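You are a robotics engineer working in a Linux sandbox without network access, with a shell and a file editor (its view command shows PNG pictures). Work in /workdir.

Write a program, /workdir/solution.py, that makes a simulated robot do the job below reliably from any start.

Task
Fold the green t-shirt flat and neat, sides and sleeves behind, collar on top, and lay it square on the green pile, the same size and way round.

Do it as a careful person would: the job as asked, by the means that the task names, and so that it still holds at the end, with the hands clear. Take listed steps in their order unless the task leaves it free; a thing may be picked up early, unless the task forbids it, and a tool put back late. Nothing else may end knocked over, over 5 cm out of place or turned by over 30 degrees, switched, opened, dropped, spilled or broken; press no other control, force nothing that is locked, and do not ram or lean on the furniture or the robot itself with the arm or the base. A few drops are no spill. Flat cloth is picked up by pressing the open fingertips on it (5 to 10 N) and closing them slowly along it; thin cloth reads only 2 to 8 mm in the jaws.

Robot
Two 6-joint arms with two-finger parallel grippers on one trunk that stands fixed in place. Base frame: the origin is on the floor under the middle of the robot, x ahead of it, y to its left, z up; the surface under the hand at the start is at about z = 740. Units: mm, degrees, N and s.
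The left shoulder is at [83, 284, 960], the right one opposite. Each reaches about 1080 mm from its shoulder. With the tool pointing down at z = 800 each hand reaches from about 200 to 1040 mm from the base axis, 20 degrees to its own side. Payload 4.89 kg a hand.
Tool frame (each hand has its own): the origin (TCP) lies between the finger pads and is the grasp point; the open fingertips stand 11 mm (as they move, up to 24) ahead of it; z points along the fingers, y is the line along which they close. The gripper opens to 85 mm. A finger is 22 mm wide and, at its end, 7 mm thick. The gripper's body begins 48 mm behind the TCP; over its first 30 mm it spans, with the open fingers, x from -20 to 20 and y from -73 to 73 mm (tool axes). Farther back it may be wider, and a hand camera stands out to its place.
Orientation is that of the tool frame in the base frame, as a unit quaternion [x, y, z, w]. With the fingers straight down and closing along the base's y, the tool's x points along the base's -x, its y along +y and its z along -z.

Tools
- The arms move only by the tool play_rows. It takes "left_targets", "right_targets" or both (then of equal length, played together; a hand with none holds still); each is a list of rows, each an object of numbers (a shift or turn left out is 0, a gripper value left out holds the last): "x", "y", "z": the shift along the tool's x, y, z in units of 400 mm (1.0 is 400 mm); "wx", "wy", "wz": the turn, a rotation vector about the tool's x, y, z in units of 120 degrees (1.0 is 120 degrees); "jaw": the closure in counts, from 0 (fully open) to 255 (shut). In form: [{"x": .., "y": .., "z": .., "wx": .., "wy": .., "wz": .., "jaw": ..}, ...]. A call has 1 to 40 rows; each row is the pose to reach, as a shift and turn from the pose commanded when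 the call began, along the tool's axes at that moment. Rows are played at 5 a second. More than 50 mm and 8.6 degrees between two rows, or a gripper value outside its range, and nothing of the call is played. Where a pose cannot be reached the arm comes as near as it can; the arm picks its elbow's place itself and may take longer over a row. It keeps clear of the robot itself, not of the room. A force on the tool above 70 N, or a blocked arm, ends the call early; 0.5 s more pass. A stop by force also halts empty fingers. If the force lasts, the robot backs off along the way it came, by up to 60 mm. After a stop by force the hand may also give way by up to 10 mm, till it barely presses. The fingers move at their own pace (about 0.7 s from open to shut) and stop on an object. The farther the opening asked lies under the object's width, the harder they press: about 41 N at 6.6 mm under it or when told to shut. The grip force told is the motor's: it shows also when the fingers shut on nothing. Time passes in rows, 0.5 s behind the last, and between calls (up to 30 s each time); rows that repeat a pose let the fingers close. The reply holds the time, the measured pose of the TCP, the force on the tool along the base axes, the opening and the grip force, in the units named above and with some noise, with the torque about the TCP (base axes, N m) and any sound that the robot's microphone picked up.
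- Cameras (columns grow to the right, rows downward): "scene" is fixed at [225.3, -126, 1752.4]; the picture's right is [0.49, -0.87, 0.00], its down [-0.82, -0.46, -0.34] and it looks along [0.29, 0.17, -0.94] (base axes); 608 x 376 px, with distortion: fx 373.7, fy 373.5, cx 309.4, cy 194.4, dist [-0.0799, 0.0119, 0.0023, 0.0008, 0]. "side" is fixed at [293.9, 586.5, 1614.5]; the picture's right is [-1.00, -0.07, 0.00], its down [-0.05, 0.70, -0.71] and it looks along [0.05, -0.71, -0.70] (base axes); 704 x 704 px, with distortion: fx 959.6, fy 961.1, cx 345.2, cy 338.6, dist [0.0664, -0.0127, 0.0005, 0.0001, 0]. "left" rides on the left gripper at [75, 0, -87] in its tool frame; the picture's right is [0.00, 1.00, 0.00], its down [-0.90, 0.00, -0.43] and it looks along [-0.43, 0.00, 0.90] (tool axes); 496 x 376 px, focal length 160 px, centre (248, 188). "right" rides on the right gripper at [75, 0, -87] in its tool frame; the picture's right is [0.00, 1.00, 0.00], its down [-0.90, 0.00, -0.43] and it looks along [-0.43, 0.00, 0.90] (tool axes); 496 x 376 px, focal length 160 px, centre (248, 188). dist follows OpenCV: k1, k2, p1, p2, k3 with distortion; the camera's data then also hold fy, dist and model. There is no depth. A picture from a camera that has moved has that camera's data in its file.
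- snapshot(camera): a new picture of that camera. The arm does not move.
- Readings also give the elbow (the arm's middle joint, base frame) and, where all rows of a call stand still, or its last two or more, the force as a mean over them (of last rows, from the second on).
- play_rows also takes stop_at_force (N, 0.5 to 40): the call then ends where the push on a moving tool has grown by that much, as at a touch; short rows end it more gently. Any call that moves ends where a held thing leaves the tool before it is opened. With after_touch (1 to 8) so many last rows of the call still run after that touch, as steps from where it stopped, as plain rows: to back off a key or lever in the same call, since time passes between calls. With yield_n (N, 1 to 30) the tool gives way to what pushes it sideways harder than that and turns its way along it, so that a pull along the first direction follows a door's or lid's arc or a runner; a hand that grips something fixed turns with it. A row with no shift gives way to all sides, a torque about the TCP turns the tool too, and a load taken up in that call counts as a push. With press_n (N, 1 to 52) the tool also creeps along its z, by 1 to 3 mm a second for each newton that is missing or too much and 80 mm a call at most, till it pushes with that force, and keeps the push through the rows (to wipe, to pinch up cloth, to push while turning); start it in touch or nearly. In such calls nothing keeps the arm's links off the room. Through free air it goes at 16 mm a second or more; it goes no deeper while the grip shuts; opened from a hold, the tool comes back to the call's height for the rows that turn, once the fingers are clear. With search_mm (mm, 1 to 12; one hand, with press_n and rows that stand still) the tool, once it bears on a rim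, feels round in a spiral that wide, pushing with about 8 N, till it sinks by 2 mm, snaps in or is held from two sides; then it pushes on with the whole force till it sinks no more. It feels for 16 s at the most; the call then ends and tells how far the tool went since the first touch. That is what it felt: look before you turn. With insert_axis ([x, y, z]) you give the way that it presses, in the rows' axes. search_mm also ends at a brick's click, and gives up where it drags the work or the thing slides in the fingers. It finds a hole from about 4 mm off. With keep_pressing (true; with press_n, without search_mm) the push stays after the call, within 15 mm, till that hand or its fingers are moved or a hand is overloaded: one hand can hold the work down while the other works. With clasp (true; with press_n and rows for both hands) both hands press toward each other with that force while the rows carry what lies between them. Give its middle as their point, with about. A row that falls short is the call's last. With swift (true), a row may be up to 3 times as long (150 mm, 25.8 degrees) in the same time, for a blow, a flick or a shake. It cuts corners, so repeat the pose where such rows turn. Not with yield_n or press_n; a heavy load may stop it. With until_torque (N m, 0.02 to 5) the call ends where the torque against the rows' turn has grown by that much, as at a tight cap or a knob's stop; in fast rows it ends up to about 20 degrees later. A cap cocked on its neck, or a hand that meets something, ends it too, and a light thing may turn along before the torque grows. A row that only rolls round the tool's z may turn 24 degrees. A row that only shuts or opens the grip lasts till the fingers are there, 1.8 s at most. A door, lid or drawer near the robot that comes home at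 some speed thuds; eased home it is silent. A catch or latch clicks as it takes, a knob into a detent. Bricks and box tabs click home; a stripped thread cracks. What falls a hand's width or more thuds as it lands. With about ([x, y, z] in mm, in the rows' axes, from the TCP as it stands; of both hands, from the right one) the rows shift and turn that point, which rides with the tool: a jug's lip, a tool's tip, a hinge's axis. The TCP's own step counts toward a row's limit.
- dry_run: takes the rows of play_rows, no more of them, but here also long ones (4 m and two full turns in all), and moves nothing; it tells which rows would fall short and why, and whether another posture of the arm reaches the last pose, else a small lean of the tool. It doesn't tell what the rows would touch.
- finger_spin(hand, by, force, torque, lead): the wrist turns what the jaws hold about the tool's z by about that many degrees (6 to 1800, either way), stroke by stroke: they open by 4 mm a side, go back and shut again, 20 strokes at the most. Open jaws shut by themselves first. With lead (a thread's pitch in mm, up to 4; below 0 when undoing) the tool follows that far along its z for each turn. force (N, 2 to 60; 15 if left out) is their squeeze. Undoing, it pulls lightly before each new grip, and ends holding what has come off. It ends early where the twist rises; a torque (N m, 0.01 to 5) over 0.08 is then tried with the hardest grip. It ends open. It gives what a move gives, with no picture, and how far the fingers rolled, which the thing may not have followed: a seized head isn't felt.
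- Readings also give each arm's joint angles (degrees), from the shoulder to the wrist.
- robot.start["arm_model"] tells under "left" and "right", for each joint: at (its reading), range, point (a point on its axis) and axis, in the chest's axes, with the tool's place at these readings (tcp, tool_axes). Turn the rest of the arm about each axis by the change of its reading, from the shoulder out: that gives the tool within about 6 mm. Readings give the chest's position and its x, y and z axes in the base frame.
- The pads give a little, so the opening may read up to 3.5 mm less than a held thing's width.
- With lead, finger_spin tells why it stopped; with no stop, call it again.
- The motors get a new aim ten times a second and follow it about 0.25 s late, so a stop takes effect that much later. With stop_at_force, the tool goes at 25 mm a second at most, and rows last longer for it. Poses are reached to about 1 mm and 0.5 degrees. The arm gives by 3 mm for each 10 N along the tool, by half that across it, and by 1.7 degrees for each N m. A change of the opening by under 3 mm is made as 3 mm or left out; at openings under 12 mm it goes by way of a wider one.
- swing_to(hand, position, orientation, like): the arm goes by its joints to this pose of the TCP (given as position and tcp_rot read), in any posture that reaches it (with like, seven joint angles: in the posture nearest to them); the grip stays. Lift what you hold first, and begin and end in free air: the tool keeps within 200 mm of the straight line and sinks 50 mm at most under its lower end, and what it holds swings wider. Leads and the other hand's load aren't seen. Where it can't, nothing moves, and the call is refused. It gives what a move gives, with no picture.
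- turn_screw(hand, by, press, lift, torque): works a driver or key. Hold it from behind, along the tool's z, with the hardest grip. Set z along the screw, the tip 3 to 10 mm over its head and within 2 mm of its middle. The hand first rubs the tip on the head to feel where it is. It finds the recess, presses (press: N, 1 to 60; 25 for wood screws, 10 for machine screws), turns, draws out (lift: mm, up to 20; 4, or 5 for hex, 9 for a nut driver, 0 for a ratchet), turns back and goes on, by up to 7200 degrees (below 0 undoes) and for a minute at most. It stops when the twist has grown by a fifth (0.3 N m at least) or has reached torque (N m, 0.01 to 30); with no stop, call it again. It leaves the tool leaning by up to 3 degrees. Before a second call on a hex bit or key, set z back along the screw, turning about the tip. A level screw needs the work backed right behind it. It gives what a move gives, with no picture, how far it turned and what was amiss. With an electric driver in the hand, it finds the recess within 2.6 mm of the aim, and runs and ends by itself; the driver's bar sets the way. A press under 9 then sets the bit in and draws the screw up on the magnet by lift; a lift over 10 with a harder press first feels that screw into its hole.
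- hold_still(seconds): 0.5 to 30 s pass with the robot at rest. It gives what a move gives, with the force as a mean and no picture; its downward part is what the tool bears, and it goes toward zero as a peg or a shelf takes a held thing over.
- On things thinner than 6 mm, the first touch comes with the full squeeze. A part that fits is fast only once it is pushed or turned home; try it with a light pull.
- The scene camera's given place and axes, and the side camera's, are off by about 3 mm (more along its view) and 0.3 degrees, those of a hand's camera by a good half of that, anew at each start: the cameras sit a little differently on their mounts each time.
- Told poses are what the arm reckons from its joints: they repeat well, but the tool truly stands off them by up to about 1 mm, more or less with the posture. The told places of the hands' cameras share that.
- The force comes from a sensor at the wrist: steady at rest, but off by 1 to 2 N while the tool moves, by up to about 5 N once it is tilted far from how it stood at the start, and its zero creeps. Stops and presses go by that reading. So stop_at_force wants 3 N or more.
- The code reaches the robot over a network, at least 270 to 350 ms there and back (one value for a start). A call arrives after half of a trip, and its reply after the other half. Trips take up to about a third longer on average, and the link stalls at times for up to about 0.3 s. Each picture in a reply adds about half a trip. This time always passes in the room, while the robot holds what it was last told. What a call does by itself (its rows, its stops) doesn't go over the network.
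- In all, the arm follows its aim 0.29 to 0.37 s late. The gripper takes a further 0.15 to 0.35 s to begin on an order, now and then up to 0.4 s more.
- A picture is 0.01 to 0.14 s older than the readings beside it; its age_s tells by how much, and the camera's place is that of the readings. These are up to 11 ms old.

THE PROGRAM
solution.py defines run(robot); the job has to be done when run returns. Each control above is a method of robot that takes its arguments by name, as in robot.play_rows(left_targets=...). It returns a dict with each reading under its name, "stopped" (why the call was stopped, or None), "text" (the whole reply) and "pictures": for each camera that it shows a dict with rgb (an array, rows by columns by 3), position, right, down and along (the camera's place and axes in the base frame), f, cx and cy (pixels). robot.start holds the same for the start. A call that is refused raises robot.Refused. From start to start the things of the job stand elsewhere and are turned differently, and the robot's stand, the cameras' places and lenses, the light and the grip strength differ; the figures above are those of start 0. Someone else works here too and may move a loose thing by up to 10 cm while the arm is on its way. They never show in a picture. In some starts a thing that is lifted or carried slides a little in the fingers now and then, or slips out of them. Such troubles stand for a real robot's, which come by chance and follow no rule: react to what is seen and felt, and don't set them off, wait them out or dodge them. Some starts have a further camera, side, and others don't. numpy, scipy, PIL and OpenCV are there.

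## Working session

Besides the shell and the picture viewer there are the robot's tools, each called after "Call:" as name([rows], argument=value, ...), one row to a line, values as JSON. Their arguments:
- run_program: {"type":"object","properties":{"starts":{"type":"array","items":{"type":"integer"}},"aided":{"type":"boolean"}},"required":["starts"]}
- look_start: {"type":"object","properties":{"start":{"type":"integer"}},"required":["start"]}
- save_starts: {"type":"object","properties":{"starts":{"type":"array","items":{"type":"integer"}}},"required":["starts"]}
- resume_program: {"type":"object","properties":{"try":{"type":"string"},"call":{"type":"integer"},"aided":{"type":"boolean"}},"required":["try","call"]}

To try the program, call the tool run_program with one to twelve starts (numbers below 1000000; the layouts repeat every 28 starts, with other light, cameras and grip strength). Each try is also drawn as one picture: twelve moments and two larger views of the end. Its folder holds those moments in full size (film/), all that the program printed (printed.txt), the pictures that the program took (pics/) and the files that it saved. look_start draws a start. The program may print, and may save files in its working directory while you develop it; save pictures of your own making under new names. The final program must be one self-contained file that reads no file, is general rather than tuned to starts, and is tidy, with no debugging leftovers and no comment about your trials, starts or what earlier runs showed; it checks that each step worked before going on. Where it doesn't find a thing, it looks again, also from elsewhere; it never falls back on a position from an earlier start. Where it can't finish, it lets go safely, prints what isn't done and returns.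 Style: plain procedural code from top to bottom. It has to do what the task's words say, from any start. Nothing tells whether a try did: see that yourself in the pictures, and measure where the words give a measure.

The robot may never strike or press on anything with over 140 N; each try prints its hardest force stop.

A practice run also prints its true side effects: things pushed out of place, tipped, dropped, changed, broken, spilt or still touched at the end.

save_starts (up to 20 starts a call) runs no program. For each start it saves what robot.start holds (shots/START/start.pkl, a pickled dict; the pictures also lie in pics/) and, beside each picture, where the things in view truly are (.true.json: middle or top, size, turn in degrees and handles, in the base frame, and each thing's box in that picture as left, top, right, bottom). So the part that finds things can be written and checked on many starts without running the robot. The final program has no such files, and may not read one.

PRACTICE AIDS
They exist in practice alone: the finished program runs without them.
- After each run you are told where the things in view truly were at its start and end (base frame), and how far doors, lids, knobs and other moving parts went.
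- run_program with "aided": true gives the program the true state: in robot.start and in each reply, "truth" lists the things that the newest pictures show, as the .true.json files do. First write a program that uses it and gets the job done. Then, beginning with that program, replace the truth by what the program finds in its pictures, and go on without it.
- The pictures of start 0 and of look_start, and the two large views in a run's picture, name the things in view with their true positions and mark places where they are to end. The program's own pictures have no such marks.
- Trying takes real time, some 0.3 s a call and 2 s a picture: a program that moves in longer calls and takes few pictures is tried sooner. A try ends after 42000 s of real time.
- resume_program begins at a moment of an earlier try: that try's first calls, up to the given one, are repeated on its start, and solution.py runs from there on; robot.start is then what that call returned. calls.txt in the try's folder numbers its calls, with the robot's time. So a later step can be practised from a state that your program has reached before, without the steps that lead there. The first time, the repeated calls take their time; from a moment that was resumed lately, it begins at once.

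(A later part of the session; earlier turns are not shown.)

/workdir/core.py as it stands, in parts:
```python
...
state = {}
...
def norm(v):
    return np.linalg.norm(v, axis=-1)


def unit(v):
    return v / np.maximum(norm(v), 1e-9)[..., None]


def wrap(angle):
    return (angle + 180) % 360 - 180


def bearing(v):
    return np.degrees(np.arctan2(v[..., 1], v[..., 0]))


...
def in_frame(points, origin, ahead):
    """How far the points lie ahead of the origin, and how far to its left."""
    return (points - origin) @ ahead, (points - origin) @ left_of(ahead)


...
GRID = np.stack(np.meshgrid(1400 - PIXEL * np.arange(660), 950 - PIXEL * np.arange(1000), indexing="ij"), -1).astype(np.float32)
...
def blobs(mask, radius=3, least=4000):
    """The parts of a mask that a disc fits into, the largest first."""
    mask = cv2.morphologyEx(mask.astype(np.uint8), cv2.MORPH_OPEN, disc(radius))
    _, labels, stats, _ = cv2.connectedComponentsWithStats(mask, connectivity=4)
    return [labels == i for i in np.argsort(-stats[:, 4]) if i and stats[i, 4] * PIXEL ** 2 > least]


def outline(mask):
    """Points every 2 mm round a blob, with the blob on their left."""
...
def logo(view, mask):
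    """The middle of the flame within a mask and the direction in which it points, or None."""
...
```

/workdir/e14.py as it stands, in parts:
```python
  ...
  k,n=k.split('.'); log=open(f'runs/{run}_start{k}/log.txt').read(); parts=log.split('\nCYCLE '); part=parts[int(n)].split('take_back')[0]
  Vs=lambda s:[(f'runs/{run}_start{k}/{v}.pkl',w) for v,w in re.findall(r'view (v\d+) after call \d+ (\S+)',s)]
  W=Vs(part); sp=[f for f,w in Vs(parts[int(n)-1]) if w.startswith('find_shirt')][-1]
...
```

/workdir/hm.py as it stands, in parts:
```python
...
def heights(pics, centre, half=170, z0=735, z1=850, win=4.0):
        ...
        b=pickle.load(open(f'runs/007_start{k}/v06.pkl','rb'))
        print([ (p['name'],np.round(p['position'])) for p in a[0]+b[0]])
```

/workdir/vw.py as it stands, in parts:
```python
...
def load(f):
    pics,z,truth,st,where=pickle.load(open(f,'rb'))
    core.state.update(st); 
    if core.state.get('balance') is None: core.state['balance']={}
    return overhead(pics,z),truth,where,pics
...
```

```bash
cd /workdir; cat e5.py; ls runs/014_start56 runs/014_start56/film | head -60; cat runs/014_start56/printed.txt | tail -5
```

```text
# stereo heights of the final state in the true pile frame
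import json,glob,pickle,sys,re,numpy as np
from vw import *
from hm import heights
run=sys.argv[1]; out=[]
for k in sys.argv[2:]:
    fs=sorted(glob.glob(f'runs/{run}_start{k}/v*.pkl')); W=[(f,pickle.load(open(f,'rb'))[4]) for f in fs]
    ins=[f for f,w in W if 'inspect' in w]
    if not ins: continue
    view,truth,where,pics=load(ins[-1])
    pics=[dict(json.load(open(f[:-3]+'json')),rgb=cv2.imread(f)[:230,:,::-1].copy()) for f in sorted(glob.glob(f'runs/{run}_start{k}/pics/*_right.png'))[-2:]]
    start=eval(re.search(r"^(\[\{'name': 'folded.*)$",open(f'runs/{run}_start{k}/log.txt').read(),re.M).group(1))[0]
    c=np.array(start['centre'][:2]); ang=start['yaw']+90; t=[x for x in truth if x['name']=='green t-shirt'][0]
    H,C,im,P=heights(pics,c,160,760,840,3.0)
    col=cv2.applyColorMap(np.clip((H-781)*5,0,255).astype(np.uint8),cv2.COLORMAP_JET)
    M=cv2.getRotationMatrix2D((80,80),-ang,2); M[:,2]+=80
    a=cv2.warpAffine(np.clip(im*1.4,0,255).astype(np.uint8)[...,::-1],M,(320,320),flags=cv2.INTER_CUBIC); b=cv2.warpAffine(col,M,(320,320))
    m=norm(P-c)<95
    cv2.putText(a,f'{k} top %d'%(t['top_z']-781),(3,12),0,.45,(0,255,255),1); cv2.putText(b,'med %d p97 %d'%(np.median(H[m])-781,np.percentile(H[m],97)-781),(3,12),0,.45,(255,255,255),1)
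    out.append(np.vstack([a,b]))
while len(out)%5: out.append(out[0]*0)
cv2.imwrite('pics/e5.png',np.vstack([np.hstack(out[i:i+5]) for i in range(0,len(out),5)]))
runs/014_start56:
calls.txt
film
film.png
log.txt
pics
printed.txt
solution.py
v01.pkl
v02.pkl
v03.pkl
v04.pkl
v05.pkl
v06.pkl
v07.pkl
v08.pkl
v09.pkl
v10.pkl
v11.pkl
v12.pkl
v13.pkl
v14.pkl
v15.pkl
v16.pkl
v17.pkl
v18.pkl
v19.pkl
v20.pkl
v21.pkl
v22.pkl
v23.pkl
v24.pkl
v25.pkl
v26.pkl
v27.pkl
v28.pkl
v29.pkl
v30.pkl
v31.pkl
v32.pkl
v33.pkl
v34.pkl
v35.pkl
v36.pkl
v37.pkl
v38.pkl
v39.pkl
v40.pkl
v41.pkl
v42.pkl
v43.pkl
v44.pkl
v45.pkl

runs/014_start56/film:
00_0s.png
01_27s.png
02_53s.png
03_83s.png
04_113s.png
```

```bash
cd /workdir; cat hm.py; ls runs/014_start56/pics | head -80 | tr '\n' ' '; cat > e5.py <<'E'
# stereo heights of each inspected state in the true pile frame
import json,glob,pickle,sys,re,numpy as np
from vw import *
from hm import heights
run=sys.argv[1]; out=[]
for k in sys.argv[2:]:
  log=open(f'runs/{run}_start{k}/log.txt').read()
  for v,call in re.findall(r'view (v\d+) after call (\d+) inspect',log):
    view,truth,where,pics=load(f'runs/{run}_start{k}/{v}.pkl')
    fs=sorted(glob.glob(f'runs/{run}_start{k}/pics/*_right.png')); js=[json.load(open(f[:-3]+'json')) for f in fs]
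    same=[i for i,(f,j) in enumerate(zip(fs,js)) if np.allclose(j['position'],pics[0]['position'],atol=.01)]
    i=same[0]; pics=[dict(js[n],rgb=cv2.imread(fs[n])[:230,:,::-1].copy()) for n in (i-1,i)]
    start=re.search(r"^(\[\{'name': 'folded.*)$",log,re.M)
    if start: start=eval(start.group(1))[0]; c=np.array(start['centre'][:2]); ang=start['yaw']+90
    else: c=state['pile']['centre']; ang=bearing(state['pile']['ahead'])
    t=[x for x in truth or [] if x['name']=='green t-shirt']
    H,C,im,P=heights(pics,c,160,760,840,3.0)
    col=cv2.applyColorMap(np.clip((H-781)*5,0,255).astype(np.uint8),cv2.COLORMAP_JET)
    M=cv2.getRotationMatrix2D((80,80),-ang,1.5); M[:,2]+=40
    a=cv2.warpAffine(np.clip(im*1.4,0,255).astype(np.uint8)[...,::-1],M,(240,240),flags=cv2.INTER_CUBIC); b=cv2.warpAffine(col,M,(240,240))
    m=norm(P-c)<95
    cv2.putText(a,f'{k} top %d'%(t[0]['top_z']-781 if t else 0),(3,12),0,.45,(0,255,255),1); cv2.putText(b,'med %d p97 %d'%(np.median(H[m])-781,np.percentile(H[m],97)-781),(3,12),0,.45,(255,255,255),1)
    out.append(np.vstack([a,b]))
while len(out)%8: out.append(out[0]*0)
cv2.imwrite('pics/e5.png',np.vstack([np.hstack(out[i:i+8]) for i in range(0,len(out),8)]))
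E
python e5.py 014 56 57 61 63 64 67 68 69 70 72 76 79
```

```text
import sys, pickle, cv2, numpy as np, core
from core import *
def heights(pics, centre, half=170, z0=735, z1=850, win=4.0):
    g=np.arange(half,-half-1,-2.0); P=np.stack(np.meshgrid(g,g,indexing='ij'),-1)+centre
    pp=[]
    for p in pics:
        a=np.log(p['rgb'].astype(np.float32).sum(-1)+10); a=cv2.GaussianBlur(a,(0,0),.6)-cv2.GaussianBlur(a,(0,0),3); a/=np.sqrt(cv2.GaussianBlur(a*a,(0,0),4))+1e-3
        pp.append(dict(p,rgb=a))
    zs=np.arange(z0,z1,1.0); C=[]
    for z in zs:
        S=[sample(p,np.dstack([P,np.full(P.shape[:2],z)]).astype(np.float32)) for p in pp]
        c=0;n=0
        for i in range(len(S)):
            for j in range(i):
                w=S[i][1]&S[j][1]; c=c+S[i][0]*S[j][0]*w; n=n+w
        C.append(cv2.GaussianBlur((c/np.maximum(n,1)).astype(np.float32),(0,0),win))
    C=gaussian_filter1d(np.array(C),1.5,axis=0); H=cv2.medianBlur(zs[C.argmax(0)].astype(np.float32),5)
    im=0;n=0
    for p in pics:
        s,w=sample(p,np.dstack([P,H]).astype(np.float32)); im=im+s*w[...,None]; n=n+w
    return H,C.max(0),im/np.maximum(n,1)[...,None],P
if __name__=='__main__':
    out=[]
    for k in (0,1,2,3):
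        a=pickle.load(open(f'runs/007_start{k}/v04.pkl','rb')); 
        b=pickle.load(open(f'runs/007_start{k}/v06.pkl','rb'))
        print([ (p['name'],np.round(p['position'])) for p in a[0]+b[0]])
000_left.json 000_left.png 000_right.json 000_right.png 000_scene.json 000_scene.png 000_side.json 000_side.png 002_left.json 002_left.png 003_right.json 003_right.png 006_left.json 006_left.png 007_right.json 007_right.png 009_right.json 009_right.png 012_right.json 012_right.png 014_left.json 014_left.png 015_right.json 015_right.png 027_right.json 027_right.png 040_right.json 040_right.png 043_right.json 043_right.png 045_left.json 045_left.png 046_right.json 046_right.png 049_left.json 049_left.png 061_right.json 061_right.png 064_right.json 064_right.png 066_left.json 066_left.png 067_right.json 067_right.png 070_left.json 070_left.png 078_left.json 078_left.png 079_right.json 079_right.png 081_left.json 081_left.png 089_left.json 089_left.png 090_right.json 090_right.png 093_left.json 093_left.png 100_left.json 100_left.png 101_right.json 101_right.png 104_right.json 104_right.png 106_right.json 106_right.png 108_left.json 108_left.png 113_scene.json 113_scene.png 117_right.json 117_right.png 120_right.json 120_right.png 132_right.json 132_right.png 134_right.json 134_right.png 136_left.json 136_left.png 
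```

View /workdir/pics/e5.png

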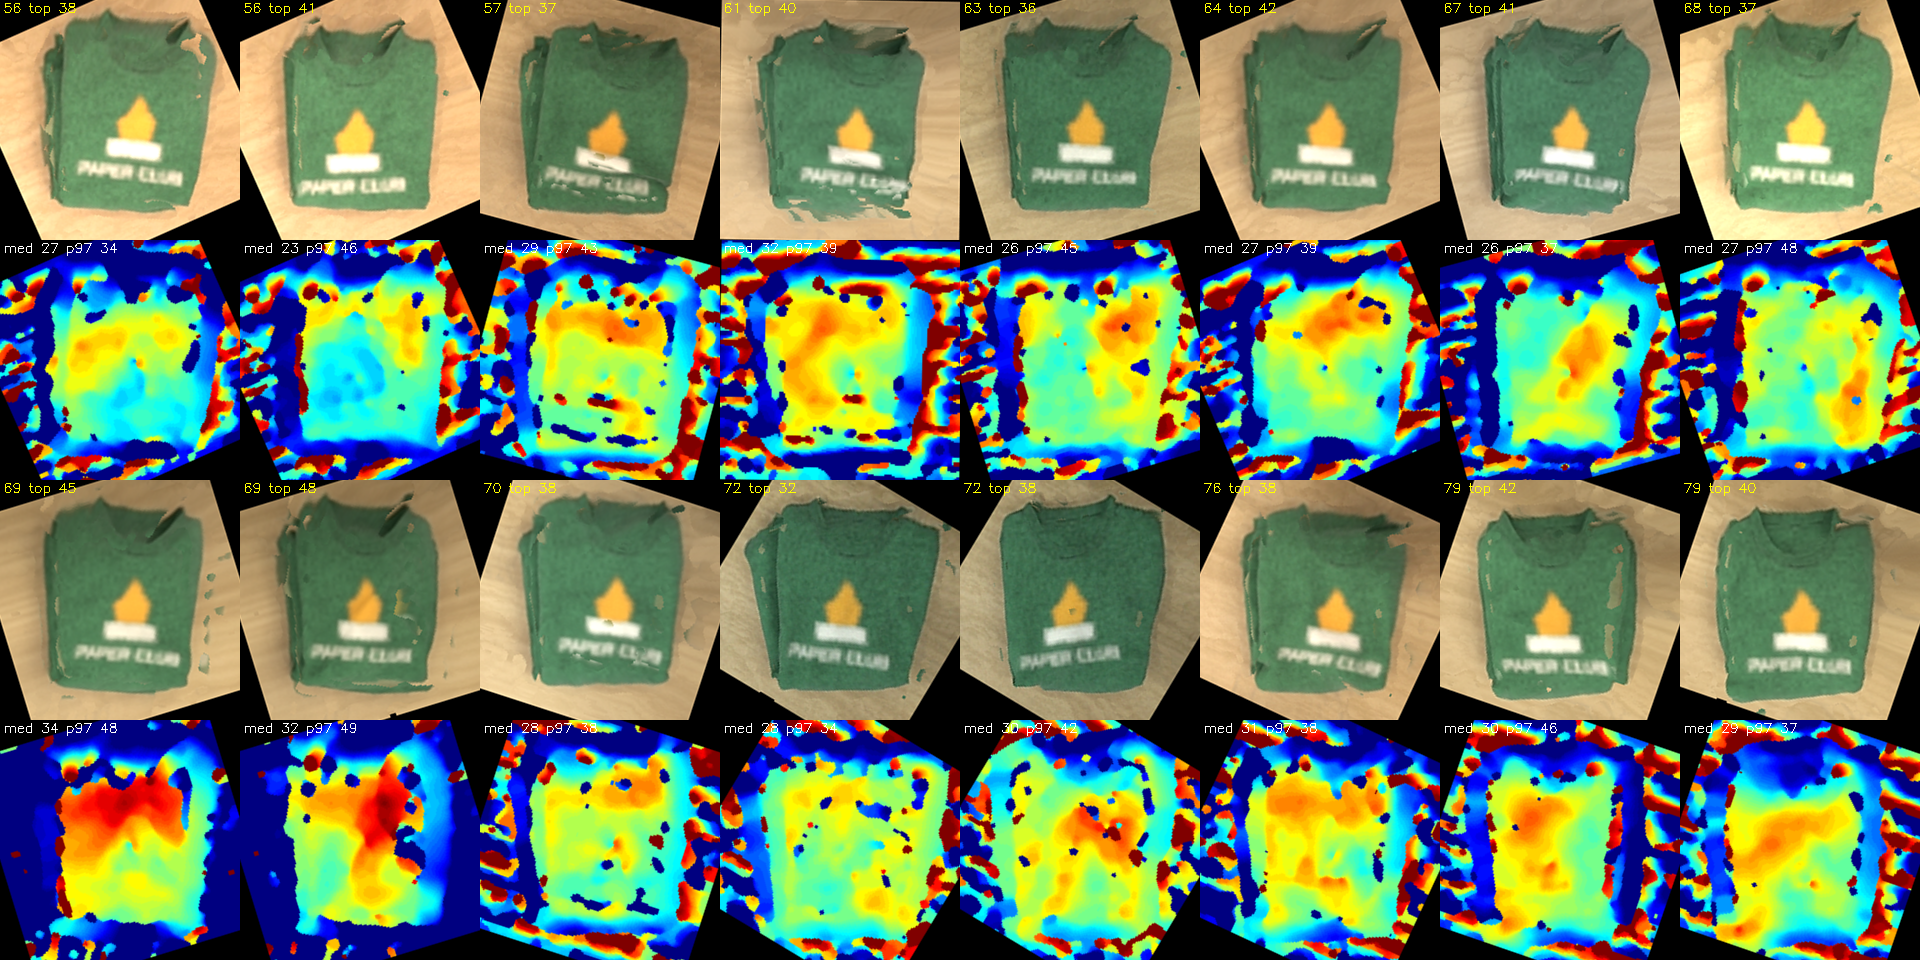

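```bash
cd /workdir; grep -n "carry_to_pile" -B3 -A1 runs/014_start79/log.txt | cut -c1-250 | head -50; head -2 runs/014_start79/log.txt | cut -c1-400; cat lay.py; cat tables.json | head -c 1500
```

```text
100-    plan room 1 
101-      left [(9, 0, -165), (9, 0, -165), (9, 0, -165), (-5, 76, -22), (-8, 76, -22), (7, 62, -17), (4, 49, -13), (6, 50, -12), (9, 50, -9)] 
102-      right [(39, 23, -44), (121, 21, -47), (42, 21, -51), (94, 0, 136), (93, 0, 136), (73, 0, 143), (54, 0, 149), (45, 0, 152), (38, 6, 155)]
103:#83 [4623s] carry_to_pile/pinch/travel t=203.8 l [715.3, 63.6, 822.2] F[0.7, -0.2, 1.0] o70.8 r [565.8, 79.2, 826.5] F[-1.6, 2.3, 1.4] o70.8 gap 42
104:#85 [4703s] carry_to_pile/pinch t=207.8 l [716.3, 64.1, 769.0] F[-0.5, 0.0, 2.1] o71.2 r [565.7, 79.0, 770.0] F[-1.5, 2.1, 1.3] o70.8 gap 45
105:#86 [4884s] carry_to_pile/pinch t=210.5 l [716.9, 97.3, 773.0] F[-0.3, -3.2, 8.4] o9.2 r [571.5, 113.0, 767.2] F[-1.4, 0.0, 6.9] o8.4 gap 42
106:#87 [5290s] carry_to_pile/carry/carry t=218.1 l [667.1, -463.3, 1030.3] F[2.9, -7.4, 0.2] o8.0 r [736.8, -623.3, 1039.6] F[-3.2, 8.1, 1.1] o7.2 gap 122
107-    hang ([[685.0, -536.0, 849.0], [706.0, -622.0, 800.0], [703.0, -499.0, 916.0], [732.0, -567.0, 886.0]], [[762.0, -619.0, 828.0], [713.0, -478.0, 956.0], [652.0, -487.0, 862.0], [679.0, -625.0, 824.0]], [727.0, -533.0, 814.0])
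108:#89 [5526s] carry_to_pile/lay_down/carry/carry t=222.1 l [478.7, -540.6, 824.2] F[0.6, -0.8, 2.2] o8.0 r [532.8, -691.3, 823.8] F[0.6, 2.6, 1.3] o7.2 gap 63
109:#90 [5682s] carry_to_pile/lay_down t=225.0 l [433.9, -556.1, 823.3] F[0.1, 0.0, 1.6] o32.0 r [489.6, -706.0, 823.4] F[0.2, 0.9, -1.1] o32.4 gap 30
110-#91 [5743s] inspect_pile/inspect_pile/look_at_pile/travel t=229.4 l [469.2, 470.1, 1079.4] F[0.0, -0.1, 0.9] o32.0 r [648.0, -436.6, 1039.6] F[-0.6, 0.3, -0.7] o32.4 gap 424
--
284-    plan room 13 
285-      left [(8, 0, -165), (9, 0, -165), (9, 0, -165), (-5, 75, -22), (-1, 76, -21), (1, 50, -17), (15, 49, -13), (16, 50, -11), (0, 40, -9)] 
286-      right [(41, 20, -40), (130, 21, -40), (109, 21, -45), (90, 0, 137), (88, 0, 138), (69, 0, 144), (48, 0, 151), (38, 0, 155), (29, 0, 158)]
287:#235 [13366s] carry_to_pile/pinch/travel t=586.4 l [711.2, 61.6, 822.1] F[0.0, 0.2, 0.8] o55.6 r [548.6, 67.2, 825.7] F[-1.4, 2.8, 0.3] o55.6 gap 46
288:#237 [13413s] carry_to_pile/pinch t=590.3 l [712.7, 61.2, 769.1] F[-1.2, -0.8, 4.3] o56.0 r [548.1, 67.4, 770.5] F[-1.4, 1.9, 1.1] o55.6 gap 48
289:#238 [13505s] carry_to_pile/pinch t=593.1 l [713.5, 85.6, 772.1] F[-0.6, -3.4, 9.3] o9.2 r [551.8, 92.8, 768.5] F[-1.1, -0.4, 8.3] o8.4 gap 44
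290:#239 [13781s] carry_to_pile/carry/carry t=600.7 l [658.2, -467.7, 1046.6] F[2.9, -8.6, 0.9] o7.6 r [724.5, -636.1, 1055.8] F[-3.7, 8.1, 0.8] o7.2 gap 128
291-    hang ([[675.0, -538.0, 865.0], [703.0, -621.0, 813.0], [686.0, -518.0, 923.0], [702.0, -587.0, 933.0]], [[736.0, -642.0, 1024.0], [709.0, -461.0, 860.0], [658.0, -467.0, 860.0], [677.0, -638.0, 819.0]], [738.0, -523.0, 822.0])
292:#241 [13878s] carry_to_pile/lay_down/carry/carry t=604.9 l [460.0, -540.3, 824.6] F[1.7, -2.7, 1.1] o7.6 r [519.9, -705.0, 822.6] F[-0.2, 4.1, 2.8] o7.2 gap 44
293:#242 [13950s] carry_to_pile/lay_down t=607.8 l [432.0, -548.4, 822.7] F[0.8, 0.0, 0.5] o32.8 r [490.9, -716.4, 821.5] F[0.4, 1.1, -0.1] o32.4 gap 32
294-#243 [13988s] inspect_pile/inspect_pile/look_at_pile/travel t=612.4 l [470.1, 469.8, 1079.7] F[-0.7, -1.0, 0.6] o32.8 r [648.1, -436.2, 1040.2] F[-0.1, 0.8, 0.1] o32.4 gap 424
VAR {'steps': 10, 'redo': True, 'waist': 21, 'shoulder': 19, 'depth': 49, 'drag': 15, 'foldwipe': 8, 'second': {'once': True, 'depth': 33, 'drag': 0}}
[{'name': 'folded green t-shirt', 'centre': [582.0, -603.0, 771.0], 'size': [215.0, 244.0, 21.0], 'yaw': -71.0, 'tilt': 0, 'foot_top_z': [761.0, 781.0]}]
import json,glob,pickle,time,numpy as np,core
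from core import *
NEAR={0:188,1:182,2:290,3:346,4:336,5:530,6:588,7:288,8:192,9:244,11:394,15:244,23:338,13:536,12:490}
TAB={}
for f in sorted(glob.glob('/workdir/runs/00[78]_start*/v06.pkl')):
    TAB[int(f.split('start')[1].split('/')[0])]=pickle.load(open(f,'rb'))[3]['table']
def setup(k):
    t=json.load(open(glob.glob(f'/workdir/shots/{k}/pics/*scene.true.json')[0]))['things']
    p=[x for x in t if x['name'].startswith('folded')][0]; heap=np.array(t[0]['centre'][:2])
    near=NEAR.get(k,max(185,heap[0]-215))
    state['table']=TAB.get(k) or dict(near=near,far=near+700,left=heap[1]+600,right=heap[1]-800)
    state['pile']=dict(centre=np.array(p['centre'][:2]),ahead=toward(p['yaw']+90),length=227,width=205,top=781)
    return heap
def report(poses):
    poses={h:sum(w,[]) for h,w in poses.items()}
    L,R=[[arm(h,*q) for q in poses[h]] for h in HANDS]
    lean=lambda h:max(int(np.degrees(np.arccos(np.clip(-q[1].apply(UP)[2],-1,1)))) for q in poses[h])
    return 'roomL',min(int(a[1][0]) for a in L),'roomR',min(int(a[1][0]) for a in R),'gap',min(int(gap(a[0],b[0])[0]) for a,b in zip(L,R)),'lean',lean('left'),lean('right')
if __name__=='__main__':
    for k in range(28):
        heap=setup(k); place=work_place(); print(k,{a:int(b) for a,b in state['table'].items()},'heap',heap.round(),'pile',state['pile']['centre'].round(),round(bearing(state['pile']['ahead'])),'place',place.round())
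{"0": [238.0, 644.0], "1": [366.0, 508.0], "2": [296.0, 566.0], "3": [388.0, 190.0], "4": [338.0, 496.0], "5": [386.0, 576.0], "6": [582.0, 596.0], "7": [290.0, 496.0], "8": [344.0, 684.0], "9": [270.0, 602.0], "10": [334.0, 480.0], "11": [388.0, 660.0], "12": [486.0, 746.0], "13": [536.0, 576.0], "14": [334.0, 706.0], "15": [246.0, 804.0], "16": [242.0, 512.0], "17": [192.0, 550.0], "18": [408.0, 706.0], "19": [318.0, 448.0], "20": [440.0, 388.0], "21": [240.0, 598.0], "22": [342.0, 386.0], "23": [336.0, 172.0], "24": [362.0, 472.0], "25": [488.0, 312.0], "26": [190.0, 644.0], "27": [338.0, 244.0]}
```

View /workdir/pics/e4_2.png

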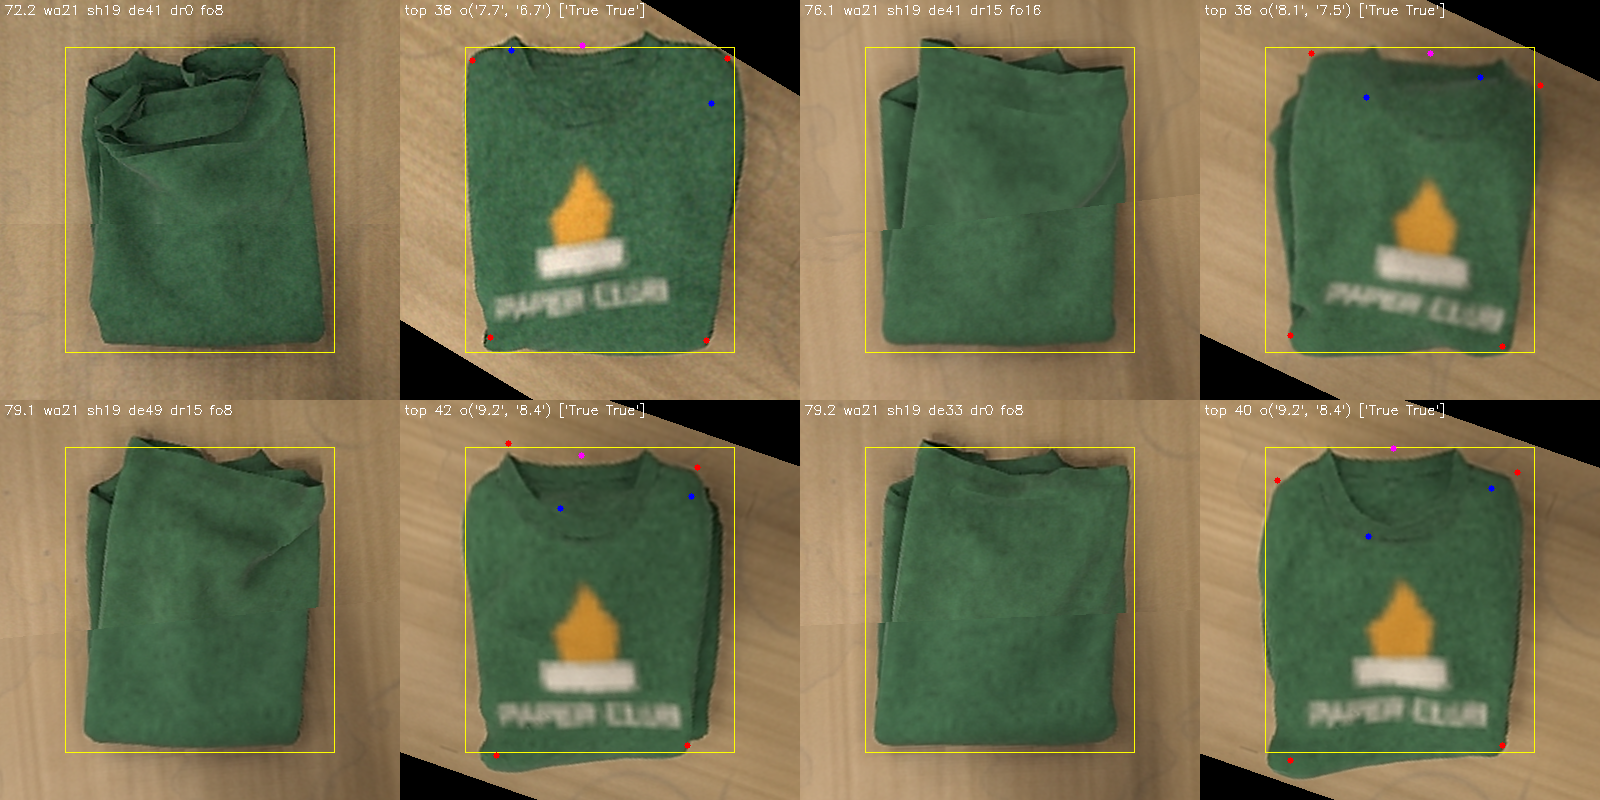

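```bash
cd /workdir; cat ed.py; cat mock.py; cat ms.sh; cat build.sh
```

```text
class Ed:
    def __init__(me,f='core.py'): me.f=f; me.s=open(f).read()
    def rep(me,a,b):
        assert me.s.count(a)==1,(me.s.count(a),a); me.s=me.s.replace(a,b)
    def cut(me,a,b,new):
        i=me.s.index(a); j=me.s.index(b,i) if b else len(me.s); me.s=me.s[:i]+new+me.s[j:]
    def save(me): open(me.f,'w').write(me.s)
"""Kinematic stand-in for the robot: catches programming errors before a slow run. The table shows recorded views."""
import pickle, sys, os, json, numpy as np, cv2
from scipy.spatial.transform import Rotation as Rot
sys.path.insert(0,'/workdir')
import solution as s
class Robot:
    class Refused(Exception): pass
    def __init__(me,k):
        me.start=pickle.load(open(f'/workdir/shots/{k}/start.pkl','rb'))
        f=[f for f in os.listdir(f'/workdir/shots/{k}/pics') if 'scene' in f and 'true' in f][0]
        me.truth=json.load(open(f'/workdir/shots/{k}/pics/'+f))['things']; me.start['truth']=me.truth
        me.pose={h:(np.array(me.start[h+'_position']),Rot.from_quat(me.start[h+'_tcp_rot'])) for h in ('left','right')}; me.t=0
        me.cam={}; me.open={'left':85.,'right':85.}; me.stage=0
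        for h in me.pose:
            pic=me.start['pictures'][h]; p,R=me.pose[h]
            me.cam[h]={k:R.inv().apply(np.array(pic[k])-(p if k=='position' else 0)) for k in ('position','right','down','along')}
        me.pile=[t for t in me.truth if t['name'].startswith('folded')][0]; me.heap=np.array(me.truth[0]['centre'][:2])
        import lay; lay.setup(k%28); t=lay.state['table']; me.near=(t['near']+8,t['left']-3)
    def world(me):
        im=np.zeros((660,1000,3),np.float32)+[120,118,115]; near,left=me.near; G=s.GRID
        im[(G[...,0]>near)&(G[...,0]<near+700)&(G[...,1]<left)&(G[...,1]>left-1400)]=s.WOOD; im=np.ascontiguousarray(im,np.float32)
        def poly(pts,o,a,c=(55,88,62)):
            u=s.toward(a); cv2.fillPoly(im,[(s.to_pixels(np.array([o+p[0]*u+p[1]*s.left_of(u) for p in pts]))*16).astype(np.int32)],c,shift=4)
        box=lambda a,b,w:[(a,-w),(b,-w),(b,w),(a,w)]
        def packet(o,a): poly(box(-110,110,100),o,a); poly([(-40,-25),(30,0),(-40,25)],o,a,(230,160,50)); poly(box(-70,-48,36),o,a,(220,220,215))
        packet(np.array(me.pile['centre'][:2]),me.pile['yaw']+90); me.flat=im.copy()
        im[:]=0
        half=[(0,172),(290,172),(290,215),(400,272),(445,175),(457,92),(475,55),(460,0)]; full=half+[(u,-v) for u,v in half[::-1]]
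        st=me.stage
        if st==0: poly([(-90,0),(-60,-90),(20,-110),(100,-30),(60,60),(0,150),(-40,60)],me.heap,0)
        else:
            H=s.work_place()
            if me.open['left']<10 and st==1: poly([(100,-60),(100,60),(500,40),(500,-40)],np.array([max(near+200,520),max(H[1],-200)]),90)
            elif st==1: poly([(0,-270),(0,270),(-20,270),(-330,-100)] if me.apex else box(-330,0,168),np.array([min(max(near+15,370)+460,975),H[1]+260]),0)
            elif st==2 and me.apex: poly(box(-330,0,168),np.array([min(max(near+15,370)+460,975),H[1]+260]),0)
            else:
                st-=me.apex
                if st==2: poly(full,H,90)
                if st==3: poly([(u,max(v,-86)) for u,v in full],H,90)
                if st==4: poly([(u,np.clip(v,-86,86)) for u,v in full],H,90)
                if st==5: poly([(max(u,232),np.clip(v,-86,86)) for u,v in full],H,90)
        return im
    apex=0
    def reply(me):
        r=dict(stopped=None,text='',time=round(me.t,1),pictures={})
        for h,(p,R) in me.pose.items():
            r[h+'_position']=np.round(p,1).tolist(); r[h+'_tcp_rot']=R.as_quat().tolist(); r[h+'_ft_force']=[0,0,0]; r[h+'_opening']=me.open[h]; r[h+'_ft_torque']=[0,0,0]
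        return r
    def play_rows(me,left_targets=None,right_targets=None,swift=False,**kw):
        if left_targets and right_targets: assert len(left_targets)==len(right_targets)
        for h,t in (('left',left_targets),('right',right_targets)):
            if not t: continue
            if kw.get('stop_at_force')==3: t=t[:max(1,len(t)//2)]
            assert 1<=len(t)<=40; p0,R0=me.pose[h]; p,R=p0,R0; n=len(t)
            for q in t:
                p1=p0+R0.apply(np.array([q.get(k,0) for k in 'xyz'])*400); R1=R0*Rot.from_rotvec(np.radians(np.array([q.get('w'+k,0) for k in 'xyz'])*120))
                m=3 if swift else 1
                assert np.linalg.norm(p1-p)<=50*m and np.degrees((R.inv()*R1).magnitude())<=8.6*m,(np.linalg.norm(p1-p),np.degrees((R.inv()*R1).magnitude()))
                assert 0<=q.get('jaw',0)<=255
                if 'jaw' in q:
                    if me.open[h]<10 and q['jaw']<255: assert {'let_go','lay_down'}&{f.name for f in __import__('traceback').extract_stack()[-4:]},'opened a holding hand'
                    if h=='left' and q['jaw']==255 and me.open[h]>10: me.stage+=1
                    if h=='right' and q['jaw']==255 and me.open[h]>10 and not left_targets and me.stage-me.apex==6: me.stage=0; me.heap=s.work_place()+[-50,170]
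                    me.open[h]=3. if q['jaw']==255 else 30.
                p,R=p1,R1
            me.pose[h]=(p,R)
        me.t+=n*.2+.8; return me.reply()
    def hold_still(me,seconds): me.t+=seconds; return me.reply()
    def snapshot(me,camera):
        pic=dict(me.start['pictures'][camera])
        if camera in me.pose:
            p,R=me.pose[camera]
            for k,v in me.cam[camera].items(): pic[k]=(R.apply(v)+(p if k=='position' else 0)).tolist()
            H,W=pic['rgb'].shape[:2]; v,u=np.mgrid[0:H,0:W]; shirt=me.world()
            d=np.array(pic['along'])+((u-pic['cx'])/pic['f'])[...,None]*np.array(pic['right'])+((v-pic['cy'])/pic['f'])[...,None]*np.array(pic['down'])
            def at(im,z):
                P=np.array(pic['position'])+d*((z-pic['position'][2])/np.minimum(d[...,2],-1e-3))[...,None]; q=s.to_pixels(P[...,:2]).astype(np.float32)
                return cv2.remap(im,q[...,0],q[...,1],cv2.INTER_NEAREST)
            base=me.flat.copy(); pm=~((base==s.WOOD).all(-1)|(base[...,0]==120)); pile=base*pm[...,None]; base[pm]=s.WOOD
            out=at(base,740)
            for im,z in ((shirt,744),(pile.astype(np.float32),806 if me.stage-me.apex==6 and me.open['left']>10 else 781)):
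                o=at(im,z); out=np.where(o.sum(-1,keepdims=True)>0,o,out)
            pic['rgb']=cv2.GaussianBlur(out,(0,0),.6).astype(np.uint8)
        return dict(stopped=None,text='',pictures={camera:pic},truth=me.truth)
if __name__=='__main__':
    k=int(sys.argv[1]); os.makedirs(f'/tmp/m_start{k}',exist_ok=True); os.chdir(f'/tmp/m_start{k}')
    r=Robot(k); r.apex=int(sys.argv[2]) if len(sys.argv)>2 else 0; s.run(r)
sh build.sh
echo "$@" | tr ' ' '\n' | OMP_NUM_THREADS=1 xargs -P2 -I{} sh -c 'python3 mock.py {} $(( {} % 2 )) 2>&1 | tail -5'
for k in "$@"; do python3 - $k <<'P'
import sys,re
k=sys.argv[1]; L=open(f'/tmp/m_start{k}/log.txt').read().split('\n'); out=[];pend=[]
for l in L:
    if 'plan room' in l: pend.append(l.split()[2])
    elif l.startswith('#') and pend: out.append(l.split()[2].split('/')[0][:9]+':'+','.join(pend)); pend=[]
g=min(int(l.split()[-1]) for l in L if l.startswith('#'))
print(k,*out,'| gap',g,re.findall(r't=(\S+)','\n'.join(l for l in L if l.startswith('#')))[-1],L[-2][:40])
P
done
cat /workdir/core.py /workdir/dev.py > /workdir/solution.py
```

```bash
cd /workdir; cat > e18.py <<'E'
import glob,pickle,sys,re,numpy as np
from vw import *
R=[]
def logo2(view,mask):
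    flames=blobs(view["flame"]&mask,2,400)
    if not flames: return None
    flame=GRID[flames[0]].mean(0)
    w=GRID[view["white"]&mask&(norm(GRID-flame)<115)]
    if len(w)<75: return None
    up=np.linalg.eigh(np.cov(w.T))[1][:,0]
    return flame,up*np.sign(up@(flame-w.mean(0))),len(w)
for f in sorted(sum([glob.glob(f'runs/{r}_start*/log.txt') for r in sys.argv[1:]],[])):
  d=f[:-8]; log=open(f).read()
  pv=re.findall(r'view (v\d+) after call \d+ find_pile/measure_pile',log)[-1]
  view=load(f'{d}/{pv}.pkl')[0]
  for v in re.findall(r'view (v\d+) after call \d+ inspect',log):
    view2,truth,_,_=load(f'{d}/{v}.pkl'); pile=state['pile']; c,a=pile['centre'],pile['ahead']
    P=lambda view:min(blobs(view['cloth'],3,25000),key=lambda p:norm(GRID[p].mean(0)-c))
    m0=logo2(view,P(view)); part=P(view2); m=logo2(view2,part); mo=logo(view2,part)
    if not(m and m0 and mo): print(d,'none'); continue
    t=[x for x in truth if x['name']=='green t-shirt'][0]; nu,nv=in_frame(np.array(t['neck'][:2]),c,a)
    u,vv=in_frame(outline(part),c,a)
    row=[*in_frame(m0[0],c,a),wrap(bearing(m0[1])-bearing(a)),*in_frame(m[0],c,a),wrap(bearing(m[1])-bearing(a)),wrap(bearing(mo[1])-bearing(a)),in_frame(m[0]+120*m[1],c,a)[1],nv,nu,u.min(),u.max(),vv.min(),vv.max(),pile['length'],pile['width']]; R.append(row)
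    print('%-12s'%d[5:],'pile flame %3.0f %3.0f tilt %4.1f | flame %3.0f %3.0f tilt %5.1f old %5.1f collar v %3.0f true %3.0f u %3.0f | u %4.0f %4.0f v %4.0f %4.0f size %3.0f %3.0f'%tuple(row),m0[2],m[2])
R=np.array(R); np.set_printoptions(precision=1,suppress=True,linewidth=200); print(R.mean(0)); print(R.std(0)); print(np.std(R[:,7]-R[:,8]),np.mean(R[:,7]-R[:,8]))
X=np.c_[R[:,4],np.sin(np.radians(R[:,5])),np.ones(len(R))]; w=np.linalg.lstsq(X,R[:,8],rcond=None)[0]; print(w,np.std(X@w-R[:,8]))
E
python e18.py 012 013 014
```

```text
012_start36  pile flame -25   7 tilt 10.9 | flame -20 -14 tilt -11.6 old  -4.6 collar v -38 true -25 u 122 | u -125  125 v -133  120 size 234 210 357 247
012_start39  pile flame -25   7 tilt  5.6 | flame -29 -11 tilt -13.0 old -10.5 collar v -38 true -40 u  99 | u -149  124 v -116  108 size 231 209 355 276
012_start41  pile flame -25   6 tilt 14.4 | flame -14   1 tilt   5.9 old -10.8 collar v  14 true  -5 u 113 | u -120  120 v -129  108 size 231 209 345 285
012_start42  pile flame -25   7 tilt -0.6 | flame -40   3 tilt -14.4 old -42.8 collar v -27 true -16 u  98 | u -134  118 v -111  105 size 232 210 274 158
012_start43  pile flame -25   6 tilt  0.7 | flame -20   4 tilt   1.4 old  -1.6 collar v   7 true  -2 u 107 | u -126  114 v -104  112 size 232 210 443 315
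012_start44  pile flame -25   7 tilt  9.6 | flame -21 -19 tilt  -8.1 old  -3.4 collar v -36 true -28 u 115 | u -123  125 v -120  121 size 232 210 297 212
012_start47  pile flame -25   7 tilt -0.3 | flame -20  -6 tilt  -7.6 old  -3.1 collar v -22 true  -8 u 115 | u -124  124 v -136  114 size 230 209 253 212
012_start48  pile flame -25   7 tilt -0.5 | flame -29   0 tilt  -3.7 old -32.9 collar v  -8 true  -4 u 101 | u -135  114 v -113  113 size 232 210 269 99
012_start51  pile flame -25   7 tilt -0.4 | flame -21  -0 tilt  -0.9 old  12.3 collar v  -2 true  -7 u 119 | u -123  121 v -136  116 size 231 209 258 109
012_start59  pile flame -26   7 tilt -0.3 | flame -28  -5 tilt  -4.9 old  20.4 collar v -15 true   1 u 112 | u -122  124 v -136  117 size 232 210 262 138
013_start37  pile flame -25   7 tilt  0.5 | flame -24  10 tilt  -4.9 old  -5.9 collar v   0 true  -5 u 108 | u -117  124 v -126  106 size 230 208 255 281
013_start38  pile flame -26   7 tilt -1.3 | flame -23   6 tilt  -0.8 old   7.4 collar v   4 true  26 u 124 | u -128  125 v -125  125 size 232 210 284 250
013_start40  pile flame -26   7 tilt  6.3 | flame -27  -4 tilt   3.1 old -28.2 collar v   3 true -16 u 100 | u -116  120 v -111  109 size 232 210 336 223
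013_start46  pile flame -25   6 tilt 13.7 | flame -34 -10 tilt  -2.1 old  -9.0 collar v -15 true -20 u  97 | u -130  111 v -123  122 size 232 210 343 349
013_start49  pile flame -26   6 tilt  6.4 | flame -26   9 tilt  -6.3 old -16.8 collar v  -5 true  -8 u 102 | u -131  115 v -119  111 size 231 208 284 252
013_start52  pile flame -26   6 tilt -0.1 | flame -27   2 tilt   3.8 old  -3.2 collar v  10 true   7 u 104 | u -131  113 v -102  105 size 233 211 277 273
013_start53  pile flame -25   6 tilt 11.2 | flame -18  -5 tilt  -4.8 old  -2.5 collar v -15 true  -5 u 116 | u -125  125 v -107  110 size 232 209 296 298
013_start54  pile flame -26   6 tilt  3.8 | flame -22  13 tilt  -1.1 old  -5.2 collar v  11 true  11 u 110 | u -128  114 v  -98  111 size 230 208 266 294
013_start55  pile flame -25   6 tilt 10.1 | flame -16  -2 tilt  -6.0 old  -8.7 collar v -15 true -41 u 123 | u -120  135 v -137  132 size 232 210 285 261
013_start58  pile flame -25   7 tilt  7.8 | flame -19   6 tilt  13.6 old  -2.4 collar v  35 true  16 u 117 | u -126  124 v  -99  114 size 233 211 432 410
014_start56  pile flame -25   6 tilt 10.8 | flame  -2 -20 tilt  -4.1 old  -8.1 collar v -29 true -28 u 133 | u -118  137 v -119  105 size 231 209 292 313
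014_start56  pile flame -25   6 tilt 10.7 | flame -21  10 tilt   4.4 old  -4.6 collar v  19 true   5 u 116 | u -116  126 v -103  102 size 232 209 292 299
014_start57  pile flame -25   6 tilt  2.7 | flame -18  -8 tilt -12.3 old -14.6 collar v -33 true -37 u 115 | u -122  128 v -113  111 size 231 209 268 294
014_start61  pile flame -25   6 tilt 13.5 | flame -16 -18 tilt   7.4 old  -2.5 collar v  -3 true -25 u 122 | u -121  130 v -107  114 size 232 210 318 260
014_start63  pile flame -25   6 tilt 13.8 | flame  -9  -5 tilt  -0.0 old  -1.9 collar v  -5 true  -4 u 124 | u -121  128 v -121  109 size 232 210 315 341
014_start64  pile flame -25   6 tilt 10.8 | flame -11  -6 tilt  -6.6 old  -4.3 collar v -20 true -16 u 119 | u -118  126 v -109   98 size 233 210 354 354
014_start67  pile flame -26   6 tilt  6.3 | flame -14 -10 tilt  -5.7 old  -5.3 collar v -22 true -13 u 121 | u -120  130 v -116  102 size 232 210 344 294
014_start68  pile flame -26   6 tilt  7.5 | flame -10  -3 tilt  -6.8 old  -6.4 collar v -17 true  -9 u 128 | u -122  134 v -120  100 size 232 209 317 262
014_start69  pile flame -25   6 tilt 12.5 | flame  -5 -14 tilt  -4.4 old  -7.9 collar v -23 true -17 u 124 | u -118  131 v -108  103 size 232 210 377 348
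014_start69  pile flame -25   6 tilt 12.6 | flame  -5  -3 tilt   0.6 old  -3.3 collar v  -2 true   5 u 127 | u -115  138 v  -99  114 size 232 210 377 332
014_start70  pile flame -25   7 tilt  2.8 | flame  -3 -17 tilt  -9.2 old  -6.7 collar v -36 true -28 u 128 | u -111  135 v -110  111 size 232 211 313 241
014_start72  pile flame -26   6 tilt 11.7 | flame  -6  -2 tilt   1.4 old  -8.8 collar v   1 true -21 u 126 | u -118  129 v -134  127 size 233 211 321 323
014_start72  pile flame -25   6 tilt 11.6 | flame  -6  17 tilt  15.6 old  -4.8 collar v  49 true  17 u 129 | u -120  138 v -113  112 size 232 211 321 319
014_start76  pile flame -25   6 tilt  4.8 | flame -14 -18 tilt  -6.5 old -12.6 collar v -31 true -21 u 123 | u -120  126 v -110  106 size 230 209 279 223
014_start79  pile flame -25   6 tilt -0.3 | flame -20  10 tilt   0.0 old  -0.6 collar v  10 true  15 u 122 | u -133  125 v  -98  111 size 232 210 258 278
014_start79  pile flame -25   6 tilt -0.3 | flame -16  -2 tilt  -3.5 old   0.4 collar v  -9 true   5 u 128 | u -138  127 v  -99  115 size 233 211 258 257
[ -25.3    6.4    6.4  -18.2   -3.1   -2.6   -6.8   -8.4   -9.5  116.2 -124.   125.1 -115.5  111.6  231.8  209.7]
[ 0.3  0.3  5.3  8.8  9.6  6.6 10.9 20.1 16.3 10.   7.4  7.1 12.   7.5  0.8  0.7]
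13.112091341884645 1.07094720904055
[ 1.  47.  -4.4] 10.03295695128418
```

```bash
cd /workdir; cat > e18.py <<'E'
import glob,pickle,sys,re,numpy as np
from vw import *
R=[]
def logo2(view,mask):
    flames=blobs(view["flame"]&mask,2,400)
    if not flames: return None
    flame=GRID[flames[0]].mean(0)
    near=mask&(norm(GRID-flame)<115)&~view['wood']; blue=view['image'][...,2]
    w=GRID[near&(blue>1.5*np.median(blue[near]))]
    if len(w)<75: return None
    up=np.linalg.eigh(np.cov(w.T))[1][:,0]
    return flame,up*np.sign(up@(flame-w.mean(0))),len(w),unit(flame-w.mean(0))
for f in sorted(sum([glob.glob(f'runs/{r}_start*/log.txt') for r in sys.argv[1:]],[])):
  d=f[:-8]; log=open(f).read()
  pv=re.findall(r'view (v\d+) after call \d+ find_pile/measure_pile',log)[-1]
  view=load(f'{d}/{pv}.pkl')[0]
  for v in re.findall(r'view (v\d+) after call \d+ inspect',log):
    view2,truth,_,_=load(f'{d}/{v}.pkl'); pile=state['pile']; c,a=pile['centre'],pile['ahead']
    P=lambda view:min(blobs(view['cloth'],3,25000),key=lambda p:norm(GRID[p].mean(0)-c))
    m0=logo2(view,P(view)); part=P(view2); m=logo2(view2,part); mo=logo(view2,part)
    if not(m and m0 and mo): print(d,'none'); continue
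    t=[x for x in truth if x['name']=='green t-shirt'][0]; nu,nv=in_frame(np.array(t['neck'][:2]),c,a)
    u,vv=in_frame(outline(part),c,a); cv=in_frame(m[0]+120*m[1],c,a)[1]
    horns=np.mean([vv[np.argmax(np.where(abs(vv-cv-50*w)<35,u,0))] for w in (1,-1)])
    row=[wrap(bearing(m0[3])-bearing(a)),wrap(bearing(m0[1])-bearing(a)),wrap(bearing(m[3])-bearing(a)),*in_frame(m[0],c,a),wrap(bearing(m[1])-bearing(a)),horns,cv,nv]; R.append(row)
    print('%-12s'%d[5:],'pile cen %4.1f pca %4.1f | cen %4.1f flame %3.0f %3.0f pca %5.1f horns %3.0f collar v %3.0f true %3.0f'%tuple(row),m0[2],m[2])
R=np.array(R); np.set_printoptions(precision=1,suppress=True,linewidth=200); print(R.mean(0)); print(R.std(0)); print(np.std(R[:,7]-R[:,8]),np.mean(R[:,7]-R[:,8]),np.std(R[:,6]-R[:,8]),np.mean(R[:,6]-R[:,8]))
X=np.c_[R[:,4],np.sin(np.radians(R[:,5])),np.ones(len(R))]; w=np.linalg.lstsq(X,R[:,8],rcond=None)[0]; print(w,np.std(X@w-R[:,8]))
E
python e18.py 012 013 014
```

```text
012_start36  pile cen -1.6 pca  0.0 | cen -7.7 flame -20 -14 pca  -7.7 horns -30 collar v -30 true -25 982 816
012_start39  pile cen -0.6 pca -1.0 | cen -26.9 flame -29 -11 pca  -3.1 horns -15 collar v -18 true -40 1035 588
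012_start41  pile cen -1.6 pca -0.6 | cen -11.7 flame -14   1 pca   1.6 horns -10 collar v   5 true  -5 1018 902
012_start42  pile cen -0.5 pca -0.8 | cen -18.7 flame -40   3 pca -11.3 horns  11 collar v -21 true -16 937 759
012_start43  pile cen  0.4 pca -1.4 | cen -3.5 flame -20   4 pca  -5.3 horns  -4 collar v  -7 true  -2 978 883
012_start44  pile cen -2.6 pca  0.3 | cen -13.5 flame -21 -19 pca  -5.2 horns -30 collar v -30 true -28 914 733
012_start47  pile cen -2.8 pca  1.1 | cen -4.5 flame -20  -6 pca  -8.3 horns -10 collar v -24 true  -8 835 819
012_start48  pile cen -0.9 pca -0.4 | cen -5.9 flame -29   0 pca  -2.4 horns   7 collar v  -5 true  -4 876 727
012_start51  pile cen  0.4 pca -1.6 | cen -3.0 flame -21  -0 pca   1.0 horns  -7 collar v   2 true  -7 985 732
012_start59  pile cen -1.0 pca -0.3 | cen -6.2 flame -28  -5 pca   3.7 horns   2 collar v   3 true   1 920 685
013_start37  pile cen -2.9 pca  1.3 | cen -9.8 flame -24  10 pca  -0.5 horns  -5 collar v   9 true  -5 890 870
013_start38  pile cen -0.8 pca -0.7 | cen  0.4 flame -23   6 pca   0.9 horns   9 collar v   8 true  26 873 865
013_start40  pile cen -0.6 pca -0.5 | cen -10.1 flame -27  -4 pca  -9.9 horns  -1 collar v -24 true -16 979 861
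013_start46  pile cen -2.3 pca  0.9 | cen -10.8 flame -34 -10 pca  -6.3 horns  -4 collar v -24 true -20 912 931
013_start49  pile cen -3.4 pca  1.3 | cen -12.2 flame -26   9 pca  -4.1 horns   3 collar v   0 true  -8 930 901
013_start52  pile cen -0.6 pca -1.4 | cen -2.6 flame -27   2 pca  -0.3 horns   9 collar v   1 true   7 882 882
013_start53  pile cen -1.7 pca  0.6 | cen  0.0 flame -18  -5 pca -13.8 horns -14 collar v -33 true  -5 969 900
013_start54  pile cen -2.2 pca  1.0 | cen -5.4 flame -22  13 pca  -1.0 horns  12 collar v  11 true  11 900 968
013_start55  pile cen -2.6 pca  0.2 | cen -11.2 flame -16  -2 pca  -3.9 horns  -7 collar v -10 true -41 945 972
013_start58  pile cen -0.8 pca -0.5 | cen -0.5 flame -19   6 pca  -4.3 horns  12 collar v  -3 true  16 1043 920
014_start56  pile cen -2.3 pca  0.1 | cen -10.3 flame  -2 -20 pca  -4.7 horns -28 collar v -30 true -28 946 1013
014_start56  pile cen -2.4 pca  0.0 | cen -4.4 flame -21  10 pca   3.1 horns   5 collar v  17 true   5 946 1000
014_start57  pile cen -1.8 pca -0.3 | cen -15.8 flame -18  -8 pca  -9.8 horns -37 collar v -28 true -37 901 906
014_start61  pile cen -2.3 pca  0.3 | cen -10.2 flame -16 -18 pca  -2.4 horns -28 collar v -23 true -25 996 916
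014_start63  pile cen -1.9 pca  0.5 | cen -4.9 flame  -9  -5 pca  -1.8 horns  -5 collar v  -8 true  -4 971 977
014_start64  pile cen -1.5 pca -0.0 | cen -6.0 flame -11  -6 pca  -3.7 horns -17 collar v -14 true -16 982 1006
014_start67  pile cen -0.6 pca -0.5 | cen -5.4 flame -14 -10 pca  -7.6 horns -16 collar v -26 true -13 961 906
014_start68  pile cen -0.8 pca -0.6 | cen -3.9 flame -10  -3 pca  -7.3 horns -10 collar v -18 true  -9 994 1021
014_start69  pile cen -1.3 pca -0.5 | cen -6.8 flame  -5 -14 pca  -4.1 horns -20 collar v -22 true -17 1029 1004
014_start69  pile cen -1.2 pca -0.4 | cen -4.0 flame  -5  -3 pca  -3.1 horns   1 collar v  -9 true   5 1029 994
014_start70  pile cen -0.3 pca -1.4 | cen -10.4 flame  -3 -17 pca  -6.8 horns -28 collar v -31 true -28 961 857
014_start72  pile cen -2.6 pca -0.2 | cen -7.3 flame  -6  -2 pca -11.2 horns -20 collar v -26 true -21 920 968
014_start72  pile cen -2.7 pca -0.3 | cen -3.3 flame  -6  17 pca   8.7 horns  19 collar v  36 true  17 920 913
014_start76  pile cen -1.9 pca  0.2 | cen -9.6 flame -14 -18 pca  -9.3 horns -25 collar v -37 true -21 912 848
014_start79  pile cen  0.5 pca -1.1 | cen  1.0 flame -20  10 pca  -2.0 horns  18 collar v   6 true  15 983 990
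014_start79  pile cen  0.4 pca -1.2 | cen -1.8 flame -16  -2 pca  -0.5 horns   8 collar v  -3 true   5 983 1008
[ -1.4  -0.2  -7.4 -18.2  -3.1  -4.   -7.1 -11.4  -9.5]
[ 1.   0.8  5.6  8.8  9.6  4.7 14.9 16.6 16.3]
11.978531675749949 -1.8553596719914387 9.99286728025334 2.4322683783243075
[ 1.  48.1 -2.9] 10.579201022767974
```

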